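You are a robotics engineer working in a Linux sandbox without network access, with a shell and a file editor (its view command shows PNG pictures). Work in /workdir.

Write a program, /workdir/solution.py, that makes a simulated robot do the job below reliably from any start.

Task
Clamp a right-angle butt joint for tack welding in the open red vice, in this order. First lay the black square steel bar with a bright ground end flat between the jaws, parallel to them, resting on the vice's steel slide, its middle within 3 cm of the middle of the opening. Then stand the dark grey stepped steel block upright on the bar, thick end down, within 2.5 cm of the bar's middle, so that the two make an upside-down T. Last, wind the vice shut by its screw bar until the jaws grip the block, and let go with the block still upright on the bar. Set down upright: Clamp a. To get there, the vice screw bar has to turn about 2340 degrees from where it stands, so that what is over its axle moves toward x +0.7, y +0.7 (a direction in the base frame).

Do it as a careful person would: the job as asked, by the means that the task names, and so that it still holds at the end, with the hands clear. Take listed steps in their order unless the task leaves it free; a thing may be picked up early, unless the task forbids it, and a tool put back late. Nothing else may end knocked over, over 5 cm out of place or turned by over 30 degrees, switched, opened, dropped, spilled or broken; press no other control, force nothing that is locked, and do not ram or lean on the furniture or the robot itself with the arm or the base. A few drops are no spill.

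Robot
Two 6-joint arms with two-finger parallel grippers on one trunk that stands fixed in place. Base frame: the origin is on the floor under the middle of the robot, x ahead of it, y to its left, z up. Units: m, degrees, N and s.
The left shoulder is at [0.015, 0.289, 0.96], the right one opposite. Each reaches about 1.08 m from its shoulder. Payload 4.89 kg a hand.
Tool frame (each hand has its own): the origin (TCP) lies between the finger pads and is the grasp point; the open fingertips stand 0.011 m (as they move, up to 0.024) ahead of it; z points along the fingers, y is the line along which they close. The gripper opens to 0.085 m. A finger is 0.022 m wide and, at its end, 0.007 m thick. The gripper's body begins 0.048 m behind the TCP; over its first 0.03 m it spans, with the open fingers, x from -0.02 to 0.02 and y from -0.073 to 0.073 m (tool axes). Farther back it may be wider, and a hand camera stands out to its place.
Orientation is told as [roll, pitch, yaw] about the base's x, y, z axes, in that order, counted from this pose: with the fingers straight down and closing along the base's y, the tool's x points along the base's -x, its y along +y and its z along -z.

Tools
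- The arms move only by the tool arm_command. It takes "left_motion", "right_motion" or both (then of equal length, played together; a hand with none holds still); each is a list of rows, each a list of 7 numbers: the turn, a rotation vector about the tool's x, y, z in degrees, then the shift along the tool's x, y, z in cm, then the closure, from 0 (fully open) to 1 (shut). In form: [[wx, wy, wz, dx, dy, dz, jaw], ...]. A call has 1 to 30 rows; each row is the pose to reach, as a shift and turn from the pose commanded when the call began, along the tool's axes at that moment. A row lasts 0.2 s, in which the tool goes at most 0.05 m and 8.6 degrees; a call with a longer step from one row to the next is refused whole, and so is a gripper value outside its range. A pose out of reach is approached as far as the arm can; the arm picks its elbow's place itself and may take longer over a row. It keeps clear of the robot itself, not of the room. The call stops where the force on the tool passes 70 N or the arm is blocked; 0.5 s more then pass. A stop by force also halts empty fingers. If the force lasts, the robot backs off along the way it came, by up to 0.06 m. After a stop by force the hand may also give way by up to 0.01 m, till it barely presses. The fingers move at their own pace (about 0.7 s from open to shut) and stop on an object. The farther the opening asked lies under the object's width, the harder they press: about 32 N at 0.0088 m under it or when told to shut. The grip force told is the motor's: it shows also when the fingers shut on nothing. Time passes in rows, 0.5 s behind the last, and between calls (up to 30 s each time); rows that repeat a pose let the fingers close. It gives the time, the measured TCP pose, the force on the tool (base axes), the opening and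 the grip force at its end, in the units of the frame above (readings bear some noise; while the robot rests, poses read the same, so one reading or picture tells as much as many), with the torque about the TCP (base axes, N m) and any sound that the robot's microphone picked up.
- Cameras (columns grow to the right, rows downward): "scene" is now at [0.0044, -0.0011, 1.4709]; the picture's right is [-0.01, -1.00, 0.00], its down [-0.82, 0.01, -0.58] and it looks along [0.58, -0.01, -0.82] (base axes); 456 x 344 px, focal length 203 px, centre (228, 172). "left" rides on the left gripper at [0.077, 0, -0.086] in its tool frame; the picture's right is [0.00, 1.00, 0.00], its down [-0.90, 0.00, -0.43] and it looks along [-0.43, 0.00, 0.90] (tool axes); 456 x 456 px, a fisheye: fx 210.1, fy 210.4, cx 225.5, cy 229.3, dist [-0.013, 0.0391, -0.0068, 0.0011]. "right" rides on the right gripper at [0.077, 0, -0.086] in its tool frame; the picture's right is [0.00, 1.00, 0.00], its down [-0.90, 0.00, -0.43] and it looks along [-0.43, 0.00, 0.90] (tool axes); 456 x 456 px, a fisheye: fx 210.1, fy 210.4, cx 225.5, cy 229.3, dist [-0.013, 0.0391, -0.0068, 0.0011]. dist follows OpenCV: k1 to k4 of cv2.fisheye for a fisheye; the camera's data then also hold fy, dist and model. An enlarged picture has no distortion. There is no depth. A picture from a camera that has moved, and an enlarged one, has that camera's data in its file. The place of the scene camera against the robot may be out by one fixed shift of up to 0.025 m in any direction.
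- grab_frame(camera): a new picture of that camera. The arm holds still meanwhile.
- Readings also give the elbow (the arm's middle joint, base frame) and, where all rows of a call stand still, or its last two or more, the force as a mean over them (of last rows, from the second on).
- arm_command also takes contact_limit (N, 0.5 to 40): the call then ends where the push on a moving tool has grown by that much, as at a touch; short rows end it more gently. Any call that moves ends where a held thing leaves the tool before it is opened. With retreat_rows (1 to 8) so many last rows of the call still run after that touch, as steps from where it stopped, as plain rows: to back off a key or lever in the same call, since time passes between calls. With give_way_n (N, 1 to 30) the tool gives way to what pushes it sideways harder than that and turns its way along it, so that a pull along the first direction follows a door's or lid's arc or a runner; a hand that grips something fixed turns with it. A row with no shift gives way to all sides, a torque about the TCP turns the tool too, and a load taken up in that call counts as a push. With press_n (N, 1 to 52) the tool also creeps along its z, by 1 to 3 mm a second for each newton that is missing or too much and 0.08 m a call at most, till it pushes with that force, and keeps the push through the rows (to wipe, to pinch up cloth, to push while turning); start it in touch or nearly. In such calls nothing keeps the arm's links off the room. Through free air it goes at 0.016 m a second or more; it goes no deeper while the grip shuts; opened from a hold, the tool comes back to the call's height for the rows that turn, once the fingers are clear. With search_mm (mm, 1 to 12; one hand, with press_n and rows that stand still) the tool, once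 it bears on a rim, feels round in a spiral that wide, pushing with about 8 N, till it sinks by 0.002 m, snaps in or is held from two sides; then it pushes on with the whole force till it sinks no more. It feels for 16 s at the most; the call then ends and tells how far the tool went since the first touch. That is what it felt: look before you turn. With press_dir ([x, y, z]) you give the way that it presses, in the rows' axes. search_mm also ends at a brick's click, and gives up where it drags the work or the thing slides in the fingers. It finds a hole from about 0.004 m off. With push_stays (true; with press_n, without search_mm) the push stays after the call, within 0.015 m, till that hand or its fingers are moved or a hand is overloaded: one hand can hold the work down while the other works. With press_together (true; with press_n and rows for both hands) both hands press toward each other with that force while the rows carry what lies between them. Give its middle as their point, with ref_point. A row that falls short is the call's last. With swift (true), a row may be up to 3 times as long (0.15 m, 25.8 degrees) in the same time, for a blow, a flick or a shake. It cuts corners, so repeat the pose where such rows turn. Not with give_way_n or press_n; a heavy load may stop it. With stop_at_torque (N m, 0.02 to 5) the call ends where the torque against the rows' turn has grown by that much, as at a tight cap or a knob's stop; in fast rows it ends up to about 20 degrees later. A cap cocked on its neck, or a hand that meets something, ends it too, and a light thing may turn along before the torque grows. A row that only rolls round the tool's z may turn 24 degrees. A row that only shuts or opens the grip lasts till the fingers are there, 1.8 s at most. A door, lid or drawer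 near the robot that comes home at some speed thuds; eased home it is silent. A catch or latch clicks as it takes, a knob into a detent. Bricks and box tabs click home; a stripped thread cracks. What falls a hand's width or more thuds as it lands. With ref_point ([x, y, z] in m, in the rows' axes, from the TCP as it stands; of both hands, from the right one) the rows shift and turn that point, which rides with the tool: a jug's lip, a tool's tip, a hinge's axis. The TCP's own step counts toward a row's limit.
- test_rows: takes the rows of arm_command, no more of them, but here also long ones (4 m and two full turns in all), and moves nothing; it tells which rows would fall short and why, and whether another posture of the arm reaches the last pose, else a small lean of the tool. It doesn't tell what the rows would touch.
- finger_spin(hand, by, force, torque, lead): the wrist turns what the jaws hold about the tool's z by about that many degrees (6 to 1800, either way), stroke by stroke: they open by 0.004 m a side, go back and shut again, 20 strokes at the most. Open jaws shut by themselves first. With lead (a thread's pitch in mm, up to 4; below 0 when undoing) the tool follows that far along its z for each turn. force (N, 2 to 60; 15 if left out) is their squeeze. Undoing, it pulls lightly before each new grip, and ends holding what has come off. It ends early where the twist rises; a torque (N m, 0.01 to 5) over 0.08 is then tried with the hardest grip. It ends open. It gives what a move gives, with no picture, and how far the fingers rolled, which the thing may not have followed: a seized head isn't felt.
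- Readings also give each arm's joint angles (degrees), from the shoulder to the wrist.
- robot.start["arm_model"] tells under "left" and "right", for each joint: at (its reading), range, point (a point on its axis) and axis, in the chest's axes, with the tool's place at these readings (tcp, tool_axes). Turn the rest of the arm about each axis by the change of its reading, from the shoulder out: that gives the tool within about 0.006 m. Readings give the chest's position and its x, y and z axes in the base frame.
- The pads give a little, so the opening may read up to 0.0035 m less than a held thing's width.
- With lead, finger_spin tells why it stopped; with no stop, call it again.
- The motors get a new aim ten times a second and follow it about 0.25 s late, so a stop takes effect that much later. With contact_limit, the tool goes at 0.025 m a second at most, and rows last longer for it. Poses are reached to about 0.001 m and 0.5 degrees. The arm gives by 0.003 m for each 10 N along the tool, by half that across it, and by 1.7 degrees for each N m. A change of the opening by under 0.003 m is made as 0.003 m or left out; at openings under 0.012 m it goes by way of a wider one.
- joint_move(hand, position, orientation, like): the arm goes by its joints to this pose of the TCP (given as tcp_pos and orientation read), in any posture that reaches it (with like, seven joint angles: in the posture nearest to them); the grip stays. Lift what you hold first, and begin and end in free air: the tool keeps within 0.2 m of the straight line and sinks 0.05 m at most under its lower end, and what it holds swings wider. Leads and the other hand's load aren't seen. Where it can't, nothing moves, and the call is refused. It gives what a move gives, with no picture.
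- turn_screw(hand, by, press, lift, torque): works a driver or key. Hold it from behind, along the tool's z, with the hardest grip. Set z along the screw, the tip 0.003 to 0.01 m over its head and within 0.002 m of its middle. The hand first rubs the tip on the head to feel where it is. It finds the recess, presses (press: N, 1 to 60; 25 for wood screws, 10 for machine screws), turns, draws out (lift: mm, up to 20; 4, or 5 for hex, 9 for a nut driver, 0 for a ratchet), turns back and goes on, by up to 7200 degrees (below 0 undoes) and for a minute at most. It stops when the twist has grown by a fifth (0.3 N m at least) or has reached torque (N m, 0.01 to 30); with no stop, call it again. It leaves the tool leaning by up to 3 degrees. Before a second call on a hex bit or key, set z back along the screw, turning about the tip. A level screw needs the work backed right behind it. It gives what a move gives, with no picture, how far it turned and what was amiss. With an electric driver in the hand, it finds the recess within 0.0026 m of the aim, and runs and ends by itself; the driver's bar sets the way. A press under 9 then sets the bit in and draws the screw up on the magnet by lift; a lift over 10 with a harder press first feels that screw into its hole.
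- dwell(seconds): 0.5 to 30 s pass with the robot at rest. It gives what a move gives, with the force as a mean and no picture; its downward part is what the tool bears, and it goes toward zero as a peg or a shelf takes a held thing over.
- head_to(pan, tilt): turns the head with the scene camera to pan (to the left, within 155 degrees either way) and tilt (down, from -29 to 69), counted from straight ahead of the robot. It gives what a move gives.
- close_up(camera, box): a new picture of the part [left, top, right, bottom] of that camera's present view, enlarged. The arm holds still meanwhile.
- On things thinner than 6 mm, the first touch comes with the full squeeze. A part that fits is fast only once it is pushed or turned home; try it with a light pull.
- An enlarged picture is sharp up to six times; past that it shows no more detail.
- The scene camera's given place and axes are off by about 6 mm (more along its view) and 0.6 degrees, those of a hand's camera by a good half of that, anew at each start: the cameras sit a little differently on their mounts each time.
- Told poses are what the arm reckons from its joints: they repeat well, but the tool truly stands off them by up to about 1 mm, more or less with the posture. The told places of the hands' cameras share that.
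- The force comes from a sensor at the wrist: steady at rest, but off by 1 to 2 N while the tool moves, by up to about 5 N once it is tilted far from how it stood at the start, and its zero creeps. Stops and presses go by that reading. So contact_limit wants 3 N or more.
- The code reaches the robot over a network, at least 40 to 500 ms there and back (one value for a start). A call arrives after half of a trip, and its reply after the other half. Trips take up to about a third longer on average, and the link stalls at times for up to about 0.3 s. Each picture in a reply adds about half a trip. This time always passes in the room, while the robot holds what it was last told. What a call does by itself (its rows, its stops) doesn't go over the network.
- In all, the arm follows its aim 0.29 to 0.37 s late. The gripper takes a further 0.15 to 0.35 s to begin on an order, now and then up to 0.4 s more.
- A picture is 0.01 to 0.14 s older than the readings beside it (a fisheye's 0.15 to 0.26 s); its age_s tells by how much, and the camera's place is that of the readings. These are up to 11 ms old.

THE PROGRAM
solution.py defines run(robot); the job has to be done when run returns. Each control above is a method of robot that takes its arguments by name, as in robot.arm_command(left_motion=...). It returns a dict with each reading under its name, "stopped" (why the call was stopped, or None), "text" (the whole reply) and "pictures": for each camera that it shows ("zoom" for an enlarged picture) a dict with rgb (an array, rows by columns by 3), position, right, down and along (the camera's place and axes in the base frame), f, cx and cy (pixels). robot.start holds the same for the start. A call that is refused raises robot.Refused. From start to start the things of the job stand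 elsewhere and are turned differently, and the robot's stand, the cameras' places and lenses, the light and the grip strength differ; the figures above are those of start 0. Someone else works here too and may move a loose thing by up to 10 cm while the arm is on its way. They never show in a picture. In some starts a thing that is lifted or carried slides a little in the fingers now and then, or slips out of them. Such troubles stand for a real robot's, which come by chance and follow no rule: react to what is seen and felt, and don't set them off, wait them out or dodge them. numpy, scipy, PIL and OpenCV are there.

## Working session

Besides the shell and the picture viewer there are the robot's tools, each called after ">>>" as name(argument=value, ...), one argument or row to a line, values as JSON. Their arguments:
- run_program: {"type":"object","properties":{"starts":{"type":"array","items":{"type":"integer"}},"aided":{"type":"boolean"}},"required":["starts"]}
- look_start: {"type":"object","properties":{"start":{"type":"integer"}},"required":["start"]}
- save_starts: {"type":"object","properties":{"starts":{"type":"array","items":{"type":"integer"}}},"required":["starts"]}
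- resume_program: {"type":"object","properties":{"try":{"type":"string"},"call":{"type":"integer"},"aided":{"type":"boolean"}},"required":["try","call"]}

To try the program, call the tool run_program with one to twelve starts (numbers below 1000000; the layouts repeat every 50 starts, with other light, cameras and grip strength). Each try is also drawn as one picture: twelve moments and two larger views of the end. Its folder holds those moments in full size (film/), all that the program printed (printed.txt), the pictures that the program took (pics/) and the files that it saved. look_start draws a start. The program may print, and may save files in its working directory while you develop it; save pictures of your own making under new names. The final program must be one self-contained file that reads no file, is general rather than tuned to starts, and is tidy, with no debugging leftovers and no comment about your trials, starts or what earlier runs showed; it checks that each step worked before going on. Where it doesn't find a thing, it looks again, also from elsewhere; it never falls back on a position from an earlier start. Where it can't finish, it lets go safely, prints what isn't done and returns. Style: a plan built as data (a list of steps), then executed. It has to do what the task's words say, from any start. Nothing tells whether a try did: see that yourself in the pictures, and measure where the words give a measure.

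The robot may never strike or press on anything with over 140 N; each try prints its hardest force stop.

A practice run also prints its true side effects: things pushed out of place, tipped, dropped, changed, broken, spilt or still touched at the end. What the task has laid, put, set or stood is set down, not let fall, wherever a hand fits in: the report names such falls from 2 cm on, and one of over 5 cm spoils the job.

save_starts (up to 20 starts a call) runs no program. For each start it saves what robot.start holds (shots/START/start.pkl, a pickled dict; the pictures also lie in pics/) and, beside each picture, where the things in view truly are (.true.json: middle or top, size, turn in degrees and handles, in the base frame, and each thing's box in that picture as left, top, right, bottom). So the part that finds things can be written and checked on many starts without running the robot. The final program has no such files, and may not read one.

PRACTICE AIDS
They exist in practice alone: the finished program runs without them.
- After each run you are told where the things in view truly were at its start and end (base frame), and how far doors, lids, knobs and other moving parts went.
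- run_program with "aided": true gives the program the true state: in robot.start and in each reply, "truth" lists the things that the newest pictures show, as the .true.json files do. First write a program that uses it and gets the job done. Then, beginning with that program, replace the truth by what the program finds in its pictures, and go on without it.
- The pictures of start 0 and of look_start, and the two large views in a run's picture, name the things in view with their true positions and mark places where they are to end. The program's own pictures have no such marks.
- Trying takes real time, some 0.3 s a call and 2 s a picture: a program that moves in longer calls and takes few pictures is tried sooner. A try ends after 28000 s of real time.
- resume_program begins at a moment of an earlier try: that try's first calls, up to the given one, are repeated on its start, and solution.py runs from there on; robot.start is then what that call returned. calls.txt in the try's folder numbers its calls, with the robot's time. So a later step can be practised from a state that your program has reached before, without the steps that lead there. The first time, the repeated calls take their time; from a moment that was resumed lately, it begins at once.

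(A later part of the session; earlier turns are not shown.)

View /workdir/dev/m1.png

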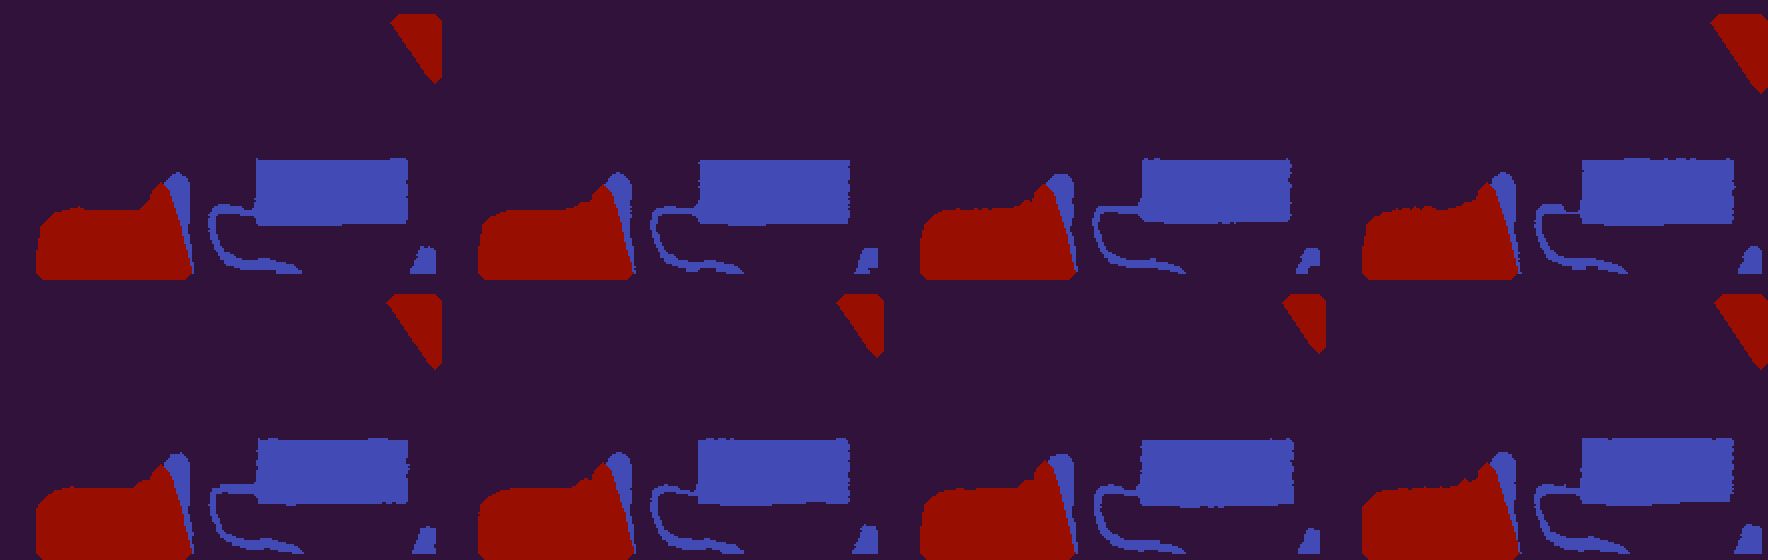

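```bash
cd /workdir && ls -la . src dev runs | head -150 && wc -l src/*.py && cat src/p1_geometry.py src/p2_shapes.py
```

```text
.:
total 52
drwxr-xr-x  8 agent agent  4096 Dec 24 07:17 .
drwxr-xr-x 22 root  root   4096 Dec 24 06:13 ..
drwxr-xr-x  2 agent agent  4096 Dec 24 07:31 dev
drwxr-xr-x  2 agent agent  4096 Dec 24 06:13 pics
drwxr-xr-x 24 agent agent  4096 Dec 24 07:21 runs
drwxr-xr-x 42 agent agent  4096 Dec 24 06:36 shots
-rw-r--r--  1 agent agent 18560 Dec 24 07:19 solution.py
drwxr-xr-x  2 agent agent  4096 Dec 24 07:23 src
drwxr-xr-x  3 agent agent  4096 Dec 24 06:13 start0

dev:
total 3284
drwxr-xr-x 2 agent agent    4096 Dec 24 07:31 .
drwxr-xr-x 8 agent agent    4096 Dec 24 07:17 ..
-rw-r--r-- 1 agent agent     671 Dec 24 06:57 common.py
-rw-r--r-- 1 agent agent     754 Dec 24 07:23 dims.pkl
-rw-r--r-- 1 agent agent    1587 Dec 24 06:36 explore1.py
-rw-r--r-- 1 agent agent    2220 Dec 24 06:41 explore2.py
-rw-r--r-- 1 agent agent     745 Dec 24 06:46 explore3.py
-rw-r--r-- 1 agent agent    3777 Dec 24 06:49 explore4.py
-rw-r--r-- 1 agent agent     714 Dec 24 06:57 explore5.py
-rw-r--r-- 1 agent agent    4408 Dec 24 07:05 gather.py
-rw-r--r-- 1 agent agent    1543 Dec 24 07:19 gather2.py
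-rw-r--r-- 1 agent agent    7592 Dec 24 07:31 items.pkl
-rw-r--r-- 1 agent agent    1337 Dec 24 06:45 kin.py
-rw-r--r-- 1 agent agent    2443 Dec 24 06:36 lib.py
-rw-r--r-- 1 agent agent   27544 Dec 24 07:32 m1.png
-rw-r--r-- 1 agent agent 3194872 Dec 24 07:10 m2.png
-rw-r--r-- 1 agent agent     424 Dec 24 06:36 mont.py
-rw-r--r-- 1 agent agent    5071 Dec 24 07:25 pdims.py
-rw-r--r-- 1 agent agent    1145 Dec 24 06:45 reach.py
-rw-r--r-- 1 agent agent     565 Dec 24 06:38 show.py
-rw-r--r-- 1 agent agent     554 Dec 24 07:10 show2.py
-rw-r--r-- 1 agent agent     669 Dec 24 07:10 show3.py
-rw-r--r-- 1 agent agent    1334 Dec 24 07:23 t1.py
-rw-r--r-- 1 agent agent    1155 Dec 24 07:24 t2.py
-rw-r--r-- 1 agent agent    1131 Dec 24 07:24 t3.py
-rw-r--r-- 1 agent agent    1447 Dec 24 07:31 t4.py
-rw-r--r-- 1 agent agent     861 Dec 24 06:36 tab.py
-rw-r--r-- 1 agent agent     657 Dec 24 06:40 tab2.py
-rw-r--r-- 1 agent agent    2879 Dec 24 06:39 tri.py
-rw-r--r-- 1 agent agent    1502 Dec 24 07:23 util.py
-rw-r--r-- 1 agent agent    4774 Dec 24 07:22 vdims.py
-rw-r--r-- 1 agent agent    2501 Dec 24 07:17 vfit.py

runs:
total 96
drwxr-xr-x 24 agent agent 4096 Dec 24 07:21 .
drwxr-xr-x  8 agent agent 4096 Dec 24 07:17 ..
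drwxr-xr-x  3 agent agent 4096 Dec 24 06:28 002_start1
drwxr-xr-x  4 agent agent 4096 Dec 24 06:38 004_start0
drwxr-xr-x  4 agent agent 4096 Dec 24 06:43 005_start0
drwxr-xr-x  4 agent agent 4096 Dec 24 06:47 006_start0
drwxr-xr-x  4 agent agent 4096 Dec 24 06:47 006_start10
drwxr-xr-x  4 agent agent 4096 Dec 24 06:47 006_start18
drwxr-xr-x  4 agent agent 4096 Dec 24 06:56 007_start10
drwxr-xr-x  4 agent agent 4096 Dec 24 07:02 008_start10
drwxr-xr-x  4 agent agent 4096 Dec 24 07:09 009_start14
drwxr-xr-x  4 agent agent 4096 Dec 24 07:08 009_start15
drwxr-xr-x  4 agent agent 4096 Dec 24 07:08 009_start20
drwxr-xr-x  4 agent agent 4096 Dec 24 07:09 009_start21
drwxr-xr-x  4 agent agent 4096 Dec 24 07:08 009_start3
drwxr-xr-x  4 agent agent 4096 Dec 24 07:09 009_start9
drwxr-xr-x  4 agent agent 4096 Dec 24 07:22 010_start0
drwxr-xr-x  4 agent agent 4096 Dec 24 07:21 010_start10
drwxr-xr-x  4 agent agent 4096 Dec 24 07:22 010_start19
drwxr-xr-x  4 agent agent 4096 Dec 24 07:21 010_start22
drwxr-xr-x  4 agent agent 4096 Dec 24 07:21 010_start24
drwxr-xr-x  4 agent agent 4096 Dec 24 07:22 010_start32
drwxr-xr-x  4 agent agent 4096 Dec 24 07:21 010_start35
drwxr-xr-x  4 agent agent 4096 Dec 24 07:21 010_start38

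src:
total 44
drwxr-xr-x 2 agent agent  4096 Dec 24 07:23 .
drwxr-xr-x 8 agent agent  4096 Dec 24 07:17 ..
-rw-r--r-- 1 agent agent  3047 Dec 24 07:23 p1_geometry.py
-rw-r--r-- 1 agent agent  3189 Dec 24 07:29 p2_shapes.py
-rw-r--r-- 1 agent agent 16628 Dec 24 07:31 p3_vision.py
-rw-r--r-- 1 agent agent  7004 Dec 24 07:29 p4_arm.py
   89 src/p1_geometry.py
   78 src/p2_shapes.py
  308 src/p3_vision.py
  138 src/p4_arm.py
  613 total
from collections import namedtuple

import cv2
import numpy as np
from scipy import ndimage
from scipy.spatial import ConvexHull, cKDTree
from scipy.spatial.transform import Rotation

MM = 0.001


class Trouble(Exception):
    """A step did not go as it should; the message says what was seen or felt."""


# --------------------------------------------------------------------------- poses (4 x 4 matrices)

def make_pose(position, axes):
    pose = np.eye(4)
    pose[:3, :3], pose[:3, 3] = axes, position
    return pose


def shift(x=0.0, y=0.0, z=0.0):
    return make_pose((x, y, z), np.eye(3))


def turn(x=0.0, y=0.0, z=0.0):
    """The turn by a rotation vector in degrees."""
    return make_pose((0, 0, 0), Rotation.from_rotvec((x, y, z), degrees=True).as_matrix())


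def apply(pose, points):
    return np.asarray(points) @ np.swapaxes(pose[..., :3, :3], -1, -2) + pose[..., None, :3, 3]


def inverse(pose):
    return np.linalg.inv(pose)


def heading(direction):
    return np.degrees(np.arctan2(direction[1], direction[0]))


DOWN = turn(y=180)  # the tool with its fingers straight down, closing along y


# --------------------------------------------------------------------------- shapes of the things

Shade = namedtuple("Shade", "red light")
RED, BRIGHT, GREY, BLACK = Shade(1, 1), Shade(0, 2), Shade(0, 1), Shade(0, 0)


class Solid:
    """A convex piece, given by corners (x, half width in y, z) in mm, with points along its edges."""

    def __init__(self, shade, corners):
        self.shade = shade
        self.corners = MM * np.array([(x, side * y, z) for x, y, z in corners for side in (1, -1)])
        hull = ConvexHull(self.corners)
        self.planes = np.unique(hull.equations.round(6), axis=0)
        samples = []
        for i, triangle in enumerate(hull.simplices):
            for k, j in enumerate(hull.neighbors[i]):
                normals = hull.equations[[i, j], :3]
                if j > i and normals[0] @ normals[1] < 0.999:
                    p, q = self.corners[np.delete(triangle, k)]
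                    length = np.linalg.norm(q - p)
                    for along in np.arange(2.5 * MM, min(length, 0.2) - 2 * MM, 3 * MM):
                        samples.append([p + (q - p) * along / length, (q - p) / length, *normals])
        self.edges = np.array(samples).reshape(-1, 4, 3)

    def holds(self, points, margin=0.0):
        return (points @ self.planes[:, :3].T + self.planes[:, 3]).max(axis=-1) <= margin

    def distances(self, origin, rays):
        """How far each ray runs till it meets the solid; infinite where it misses."""
        rate = rays @ self.planes[:, :3].T + 1e-12
        run = -(self.planes[:, :3] @ origin + self.planes[:, 3]) / rate
        enter = np.where(rate < 0, run, 0).max(axis=1)
        leave = np.where(rate > 0, run, np.inf).min(axis=1)
        return np.where(enter < leave, enter, np.inf)


def box(shade, x0, x1, half, z0, z1):
    return Solid(shade, [(x, half, z) for x in (x0, x1) for z in (z0, z1)])


Body = namedtuple("Body", "solids pose")

# The vice's frame lies at the middle of the fixed jaw's top edge, x pointing away from the screw bar, z up.
# The moving jaw's frame is the same, shifted back by the gap.
BENCH_Z, SLIDE_Z, AXLE_Z, BENCH_EDGE_X = -124.5 * MM, -63 * MM, -78.5 * MM, -10 * MM
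FIXED_JAW = [
    box(GREY, 0, 7.5, 71, -22, 0),
    box(RED, 7.5, 25, 70.5, -26, -1),
    Solid(RED, [(8, 37.5, 0), (36, 37.5, 0), (52, 38, -57), (8, 38, -57)]),
    box(RED, 8, 113.5, 39.5, -124.5, -56.5),
    Solid(RED, [(x, y, z) for z in (-124.5, -112)
                for x, y in ((-8.5, 67), (-3.5, 79.5), (8.5, 84.5), (103, 84.5), (115, 79.5), (120, 67))])]
MOVING_JAW = [
    box(GREY, -7.5, 0, 71, -22, 0),
    box(RED, -25, -7.5, 70.5, -26, -1),
    Solid(RED, [(-8, 36.5, 0), (-33.5, 36.5, 0), (-55, 35.5, -55), (-55, 35.5, -95), (-8, 36, -95)]),
    box(GREY, -10, 90, 21.5, -94, -63)]
BENCH_TOP = Body([box(BRIGHT, -10, 800, 900, -150, -124.5)], shift(y=0.785))
SCREW_BAR_X, THREAD_PITCH = -75 * MM, 6 * MM
SCREW_BAR_SWEEP = [box(GREY, -87, -55, 80, -160, 2)]


def section(x, half, chamfer):
    return [(x, y, side * z) for side in (1, -1) for y, z in ((half, half - chamfer), (half - chamfer, half))]


# A part's frame lies at its middle. Its rests are the ways it can lie on the bench, the proper one first.
Part = namedtuple("Part", "name solids half rests")
BAR = Part(
    "bar",
    [Solid(BLACK, section(-48.8, 16, 3.7) + section(38.3, 16, 3.7) + section(48.7, 10, 2)),
     Solid(BRIGHT, section(-48.8, 15.5, 3.7) + section(-49.8, 14.5, 3.7))],
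    MM * np.array([49.5, 16.5, 16.5]),
    [np.eye(4), turn(y=-90)])
BLOCK = Part(
    "block",
    [box(GREY, -15, 15.2, 17.5, -43.5, 3.7),
     Solid(GREY, [(-15.2, 17.5, 3.7), (3.9, 17.5, 3.7), (-15.6, 17.5, 42.2), (-2.5, 17.5, 37.6)])],
    MM * np.array([15.5, 18, 43.5]),
    [np.eye(4), turn(y=90), turn(y=-90), turn(x=90), turn(x=-90)])


def resting(part, rest):
    """A part's pose in one of its rests, above the point of the surface that bears it."""
    return shift(z=np.abs(rest[2, :3]) @ part.half) @ rest


def holds(solids, points, margin=0.0):
    return np.any([solid.holds(points, margin) for solid in solids], axis=0)


def lattice(*axes):
    return np.stack(np.meshgrid(*axes, indexing="ij"), axis=-1)


def fill(body, step=3 * MM):
    """Points all over a body's surface."""
    clouds = []
    for solid in body.solids:
        spans = zip(solid.corners.min(axis=0), solid.corners.max(axis=0))
        points = lattice(*(np.linspace(low, high, int((high - low) / step) + 2) for low, high in spans)).reshape(-1, 3)
        clouds.append(points[solid.holds(points, 0.5 * MM) & ~solid.holds(points, -step)])
    return apply(body.pose, np.vstack(clouds))


class Vice(namedtuple("Vice", "pose gap")):
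    """The vice as it stands: its frame and the gap between its jaws."""

    def at(self, x=0.0, y=0.0, z=0.0):
        return self.pose @ shift(x, y, z)

    def jaws(self):
        return [Body(FIXED_JAW, self.pose), Body(MOVING_JAW, self.at(-self.gap))]

    def with_bench(self):
        return [*self.jaws(), Body(BENCH_TOP.solids, self.pose @ BENCH_TOP.pose)]

    def local(self, pose):
        return inverse(self.pose) @ pose
```

```bash
cd /workdir && cat src/p3_vision.py
```

```text
# --------------------------------------------------------------------------- pictures

class Picture:
    """An enlarged (distortion-free) picture with its camera."""

    def __init__(self, shot, camera):
        self.camera = camera
        self.rgb = cv2.GaussianBlur(shot["rgb"].astype(np.float32), (0, 0), 0.8)
        self.told = make_pose(shot["position"], np.column_stack([shot["right"], shot["down"], shot["along"]]))
        self.eye = self.told
        self.focal, self.centre = shot["f"], np.array([shot["cx"], shot["cy"]]) - 0.5

    def project(self, points):
        local = apply(inverse(self.eye), points)
        return self.centre + self.focal * local[..., :2] / np.maximum(local[..., 2:], 1e-3)

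    def rays(self, pixels):
        flat = (pixels - self.centre) / self.focal
        rays = np.column_stack([flat, np.ones(len(flat))]) @ self.eye[:3, :3].T
        return rays / np.linalg.norm(rays, axis=1, keepdims=True)

    def shows(self, pixels):
        """Whether pixels lie in the picture and are not covered by the camera's own open fingers."""
        inside = np.all((pixels >= 2) & (pixels <= np.array(self.rgb.shape[1::-1]) - 3), axis=-1)
        if self.camera == "scene":
            return inside
        u, v = np.moveaxis((pixels - self.centre) / self.focal, -1, 0)
        return inside & (v < 0.6) & ((v < 0.12) | (np.abs(u) < 0.27))


def sample(image, pixels):
    """The image's values at pixels given as an array of rows by columns by 2."""
    return cv2.remap(image, pixels.astype(np.float32), None, cv2.INTER_LINEAR, borderMode=cv2.BORDER_REPLICATE)


def first_hits(picture, pixels, bodies):
    """For each pixel, the number of the solid that it shows (-1 for none) and that solid's shade."""
    rays = picture.rays(pixels)
    runs, shades = [np.full(len(rays), 9.0)], [GREY]
    for solids, pose in bodies:
        origin, local = (inverse(pose) @ picture.eye)[:3, 3], rays @ pose[:3, :3]
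        runs += [solid.distances(origin, local) for solid in solids]
        shades += [solid.shade for solid in solids]
    nearest = np.argmin(runs, axis=0)
    return nearest - 1, np.array(shades)[nearest]


def outline(picture, bodies, backdrop):
    """The visible rim points of the bodies where the shade changes.

    Gives for each its body, its place on that body, its pixel, the outward normal in the picture
    and the step in shade from outside to inside.
    """
    found = []
    for number, (index, solid) in enumerate((i, s) for i, body in enumerate(bodies) for s in body.solids):
        pose = bodies[index].pose
        point, along, first, second = np.moveaxis(solid.edges, 1, 0)
        sight = (inverse(pose) @ picture.eye)[:3, 3] - point
        rim = np.sum(first * sight, axis=1) * np.sum(second * sight, axis=1) < 0
        point, along, outward = point[rim], along[rim], (first + second)[rim]
        pixel, ahead, outside = picture.project(apply(pose, [point, point + MM * along, point + MM * outward]))
        normal = (ahead - pixel) @ [[0, 1], [-1, 0]]
        normal *= (np.sign(np.sum(normal * (outside - pixel), axis=1)) / np.linalg.norm(normal, axis=1))[:, None]
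        found.append(np.column_stack([np.full((len(point), 2), (index, number)), point, pixel, normal]))
    found = np.vstack(found)
    found = found[picture.shows(found[:, 5:7])]
    pixel, normal = found[:, 5:7], found[:, 7:9]
    solid, inner = first_hits(picture, pixel - 2 * normal, [*bodies, *backdrop])
    _, outer = first_hits(picture, pixel + 2 * normal, [*bodies, *backdrop])
    keep = (solid == found[:, 1]) & np.any(inner != outer, axis=1)
    return found[keep, 0].astype(int), found[keep, 2:5], pixel[keep], normal[keep], np.sign(inner - outer)[keep]


def find_edges(picture, pixel, normal, step, reach):
    """How far along its normal each rim point finds its edge in the picture; NaN where it finds none."""
    offsets = np.arange(-reach - 2.5, reach + 2.6, 0.5)
    red, green, _ = np.moveaxis(sample(picture.rgb, pixel[:, None] + offsets[:, None] * normal[:, None]), -1, 0)
    by_red = step[:, :1] != 0
    cue = np.where(by_red, step[:, :1] * (red - green), step[:, 1:] * (red + green))
    fall = cue[:, :-4] - cue[:, 4:]
    level = (red + green)[:, :-4] + (red + green)[:, 4:] + 20
    offsets, rows = offsets[2:-2], np.arange(len(pixel))
    peak = (fall[:, 1:-1] >= fall[:, :-2]) & (fall[:, 1:-1] > fall[:, 2:])
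    merit = peak * (fall / level)[:, 1:-1] * np.exp(-0.5 * (offsets[1:-1] / reach) ** 2)
    best = merit.argmax(axis=1) + 1
    before, at, after = fall[rows, best - 1], fall[rows, best], fall[rows, best + 1]
    offset = offsets[best] + 0.25 * (before - after) / np.minimum(before - 2 * at + after, -1e-6)
    return np.where(merit.max(axis=1) > 0.04, offset, np.nan)


def track(pictures, model, guess, spread, backdrop, reaches):
    """Fit a model's parameters so that its outline lies on the edges in the pictures.

    model(parameters) gives the bodies, and may move the pictures' eyes. The search for edges
    narrows through the reaches (mm). Gives the parameters and the share of the outline found.
    """
    guess, spread = np.array(guess, float), np.array(spread, float)
    values = guess.copy()
    for reach in reaches:
        bodies, matches, sought = model(values), [], 0
        for picture in pictures:
            owner, point, pixel, normal, step = outline(picture, bodies, backdrop)
            if len(owner):
                scale = MM * picture.focal / np.linalg.norm(bodies[0].pose[:3, 3] - picture.eye[:3, 3])
                offset = find_edges(picture, pixel, normal, step, max(2, round(reach * scale)))
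                hit = np.isfinite(offset)
                edge = pixel[hit] + offset[hit, None] * normal[hit]
                matches.append((picture, owner[hit], point[hit], edge, normal[hit] / max(scale, 1.0)))
                sought += len(owner)
        if not matches:
            return guess, 0.0

        def misfit(values):
            poses = np.array([body.pose for body in model(values)])
            return np.concatenate([
                np.sum((picture.project(apply(poses[owner], point[:, None])[:, 0]) - edge) * normal, axis=1)
                for picture, owner, point, edge, normal in matches])

        for _ in range(3):
            error = misfit(values)
            slopes = np.column_stack([(misfit(values + nudge) - error) / 0.01 for nudge in np.diag(0.01 * spread)])
            weighed = slopes.T * 0.2 / (1 + (error / (0.3 * reach)) ** 2)
            values = values - spread * np.linalg.solve(weighed @ slopes + np.eye(len(values)),
                                                       weighed @ error + (values - guess) / spread)
    return values, np.sum(np.exp(-0.5 * (misfit(values) / 1.2) ** 2)) / sought


def silhouette(picture, bodies):
    mask = np.zeros(picture.rgb.shape[:2], np.uint8)
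    for solids, pose in bodies:
        for solid in solids:
            corners = np.clip(picture.project(apply(pose, solid.corners)), -5000, 5000)
            cv2.fillConvexPoly(mask, cv2.convexHull(corners.round().astype(np.int32)), 1)
    return mask


def middle_of(mask):
    return np.argwhere(mask).mean(axis=0)[::-1]


def meet_level(picture, pixel, height):
    """Where a pixel's ray meets a level plane."""
    ray, eye = picture.rays(np.array([pixel]))[0], picture.eye[:3, 3]
    return eye + ray * (height - eye[2]) / min(ray[2], -0.1)


# --------------------------------------------------------------------------- finding the vice

def red_patch(picture, distance):
    """The mask of the largest group of red pixels, if it can be the vice seen from about that distance."""
    red, green, blue = np.moveaxis(picture.rgb, -1, 0)
    mask = ((red > 1.6 * green + 8) & (red > 1.5 * blue + 8) & (green < 1.5 * blue + 8)).astype(np.uint8)
    scale = picture.focal / distance
    groups, count = ndimage.label(cv2.dilate(mask, np.ones((int(0.07 * scale),) * 2, np.uint8)))
    areas = np.bincount(groups[mask > 0], minlength=count + 1)
    return (groups == areas.argmax()) & (mask > 0) if areas.max() > (0.06 * scale) ** 2 else None


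def rough_vice(picture, mask, middle):
    """The vice's pose from its red patch in a picture from above, given about where the middle of its red is."""
    fits = []
    for yaw in range(0, 360, 5):
        vice = Vice(shift(*middle) @ turn(z=yaw) @ shift(z=0.05), 0.06)
        for _ in range(2):
            drawn = silhouette(picture, [Body([s for s in solids if s.shade == RED], pose)
                                         for solids, pose in vice.jaws()]) > 0
            if drawn.any():
                there, here = (meet_level(picture, middle_of(m), middle[2]) for m in (mask, drawn))
                vice = Vice(shift(*(there - here)) @ vice.pose, vice.gap)
        fits.append((np.sum(drawn & mask) / np.sum(drawn | mask), yaw, vice))
    tries = [fit_vice([picture], vice, {}, (20, 20, 12, 12, 8, 5, 3)) for *_, vice in sorted(fits)[-4:]]
    return max(tries, key=lambda result: result[2])


def fit_vice(pictures, vice, mounts, reaches):
    """Refine the vice's pose and gap, and with them how the named cameras sit on their mounts."""
    def unpack(values):
        moved = {camera: shift(*row[:3]) @ turn(*row[3:]) for camera, row in zip(mounts, values[5:].reshape(-1, 6))}
        return Vice(vice.at(*values[:3]) @ turn(z=values[3]), values[4]), moved

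    def model(values):
        found, moved = unpack(values)
        for picture in pictures:
            if picture.camera in moved:
                picture.eye = picture.told @ moved[picture.camera]
        return found.jaws()

    values, support = track(pictures, model, [0, 0, 0, 0, vice.gap] + [0] * 6 * len(mounts),
                            [0.02, 0.02, 0.02, 5, 0.02] + ([3 * MM] * 3 + [0.3] * 3) * len(mounts), [], reaches)
    return *unpack(values), support


def fit_gap(pictures, vice, backdrop):
    """The gap between the jaws of a vice whose place is known."""
    fits = [track(pictures, lambda values: [Body(MOVING_JAW, vice.at(-values[0]))], [gap], [0.02],
                  [Body(FIXED_JAW, vice.pose), *backdrop], (6, 3, 2)) for gap in np.arange(0.025, 0.085, 0.01)]
    values, support = max(fits, key=lambda fit: fit[1])
    return values[0], support


# --------------------------------------------------------------------------- finding the parts

def fit_part(pictures, part, pose, backdrop, reaches=(12, 6, 3, 2), loose=False):
    """Refine a part's pose on the level that it rests on or, if loose, in all directions."""
    def moved(values):
        x, y, yaw, z, roll, pitch = np.pad(values, (0, 6 - len(values)))
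        return shift(*pose[:3, 3] + (x, y, z)) @ turn(roll, pitch, yaw) @ make_pose((0, 0, 0), pose[:3, :3])

    spread = [0.015, 0.015, 10, 3 * MM, 3, 3][:6 if loose else 3]
    values, support = track(pictures, lambda values: [Body(part.solids, moved(values))],
                            np.zeros(len(spread)), spread, backdrop, reaches)
    return moved(values), support


def bench_mask(picture, vice):
    """Where a picture shows the bare bench, whose colour is taken from around the vice."""
    red, green, blue = np.moveaxis(cv2.GaussianBlur(picture.rgb, (0, 0), 0.8), -1, 0)
    light = (red + green) / 2
    tan, plain = light - blue, red - green < 0.3 * light
    spots = lattice(np.arange(0, 0.3, 0.01), np.arange(-0.1, 0.6, 0.01), [BENCH_Z]).reshape(-1, 3)
    pixels = picture.project(apply(vice.pose, spots))
    probe = tuple(pixels[picture.shows(pixels)].round().astype(int).T[::-1])
    usual_light, usual_tan = (np.percentile(image[probe][plain[probe]], 60) for image in (light, tan))
    mask = plain & (light > 0.4 * usual_light) & (tan > 0.42 * usual_tan) & (tan / usual_tan < 2 * light / usual_light)
    return large_patches(ndimage.binary_opening(mask, np.ones((3, 3))), 600).astype(np.uint8)


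def large_patches(mask, area):
    patches, _ = ndimage.label(mask)
    return mask & (np.bincount(patches.ravel())[patches] > area)


class Survey:
    """What stands on the bench. Space counts as free where a camera sees the bench through it."""

    CELL = 4 * MM
    LOW = np.arange(4, 101, 8) * MM
    HIGH = np.arange(115, 191, 15) * MM

    def __init__(self, pictures, vice, parts):
        self.pictures, self.vice = pictures, vice
        self.xs, self.ys = np.arange(-0.04, 0.52, self.CELL), np.arange(-0.2, 0.68, self.CELL)
        self.masks = [bench_mask(picture, vice) for picture in pictures]
        bare = ndimage.binary_opening(~self.carve(self.masks, [0.0])[..., 0], np.ones((3, 3)))
        self.on_bench = (self.xs[:, None] > BENCH_EDGE_X) & (self.ys > self.ys[bare.any(axis=0)].min())
        self.poses = self.find(parts)
        self.clutter = self.find_clutter()

    def cells(self, heights):
        return lattice(self.xs, self.ys, BENCH_Z + np.array(heights))

    def carve(self, masks, heights):
        """For the cells at these heights over the bench, whether they may be filled."""
        points = apply(self.vice.pose, self.cells(heights).reshape(len(self.xs), -1, 3))
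        free = [cv2.remap(mask, picture.project(points).astype(np.float32), None, cv2.INTER_NEAREST)
                for picture, mask in zip(self.pictures, masks)]
        return ~np.any(free, axis=0).reshape(len(self.xs), len(self.ys), -1)

    def guesses(self, part, rest, layers):
        """Poses in one rest where the filled cells have the part's shape, with free space around."""
        span = np.arange(-17, 18) * self.CELL
        stencil, yaws, scores = lattice(span, span, self.LOW).reshape(-1, 3), range(0, 360, 15), []
        for yaw in yaws:
            points = apply(inverse(turn(z=yaw) @ resting(part, rest)), stencil)
            inside = holds(part.solids, points)
            around = holds(part.solids, points, 14 * MM) & ~holds(part.solids, points, 3 * MM)
            kernels = np.moveaxis((inside / inside.sum() - around / around.sum()).reshape(len(span), len(span), -1), 2, 0)
            scores.append(sum(cv2.filter2D(layer, -1, kernel) for layer, kernel in zip(layers, kernels) if kernel.any()))
        scores = np.array(scores)
        peaks = np.argwhere((scores == ndimage.maximum_filter(scores, (3, 15, 15), mode="wrap")) & (scores > 0.45))
        return [self.vice.at(self.xs[i], self.ys[j], BENCH_Z) @ turn(z=yaws[k]) @ resting(part, rest)
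                for k, i, j in sorted(peaks, key=lambda peak: -scores[tuple(peak)])[:8]]

    def find(self, parts):
        """The poses of those of the parts that are seen on the bench, by name."""
        filled = self.carve(self.masks, self.LOW) & self.on_bench[..., None]
        filled &= ~holds(FIXED_JAW, self.cells(self.LOW), 2 * MM)
        layers = [np.ascontiguousarray(layer, np.float32) for layer in np.moveaxis(filled, 2, 0)]
        fits = [(*fit_part(self.pictures, part, pose, self.vice.with_bench(), (8, 4, 2)), part)
                for part in parts for rest in part.rests for pose in self.guesses(part, rest, layers)]
        poses = {}
        for pose, support, part in sorted(fits, key=lambda fit: -fit[1]):
            taken = any(np.linalg.norm(pose[:2, 3] - other[:2, 3]) < 0.025 for other in poses.values())
            if support > 0.6 and part.name not in poses and not taken:
                poses[part.name] = fit_part(self.pictures, part, pose, self.vice.with_bench(), (4, 2))[0]
        return poses

    def bodies(self, but=None):
        return [Body(part.solids, self.poses[part.name])
                for part in (BAR, BLOCK) if part.name in self.poses and part is not but]

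    def find_clutter(self):
        """Points for all else on the bench: tall things with room for their knobs, and the footprints of low ones."""
        known = [*self.vice.jaws(), *self.bodies()]
        masks = [mask | cv2.dilate(silhouette(picture, known), np.ones((9, 9), np.uint8))
                 for picture, mask in zip(self.pictures, self.masks)]
        filled = self.carve(masks, [*self.LOW, *self.HIGH])
        low = large_patches(filled[..., 0] & ndimage.binary_erosion(self.on_bench, iterations=3), 40)
        tall = ndimage.binary_dilation(low & filled.all(axis=2), iterations=4)
        points = [self.cells([0.0])[low], self.cells(np.arange(0, 0.33, 8 * MM))[tall]]
        return apply(self.vice.pose, np.vstack([cloud.reshape(-1, 3) for cloud in points]))

    def obstacles(self, but):
        """A tree of points on everything that a hand or a load has to keep clear of."""
        sweep = Body(SCREW_BAR_SWEEP, self.vice.at(-self.vice.gap))
        return cKDTree(np.vstack([self.clutter, *map(fill, [*self.vice.jaws(), sweep, *self.bodies(but)])]))
```

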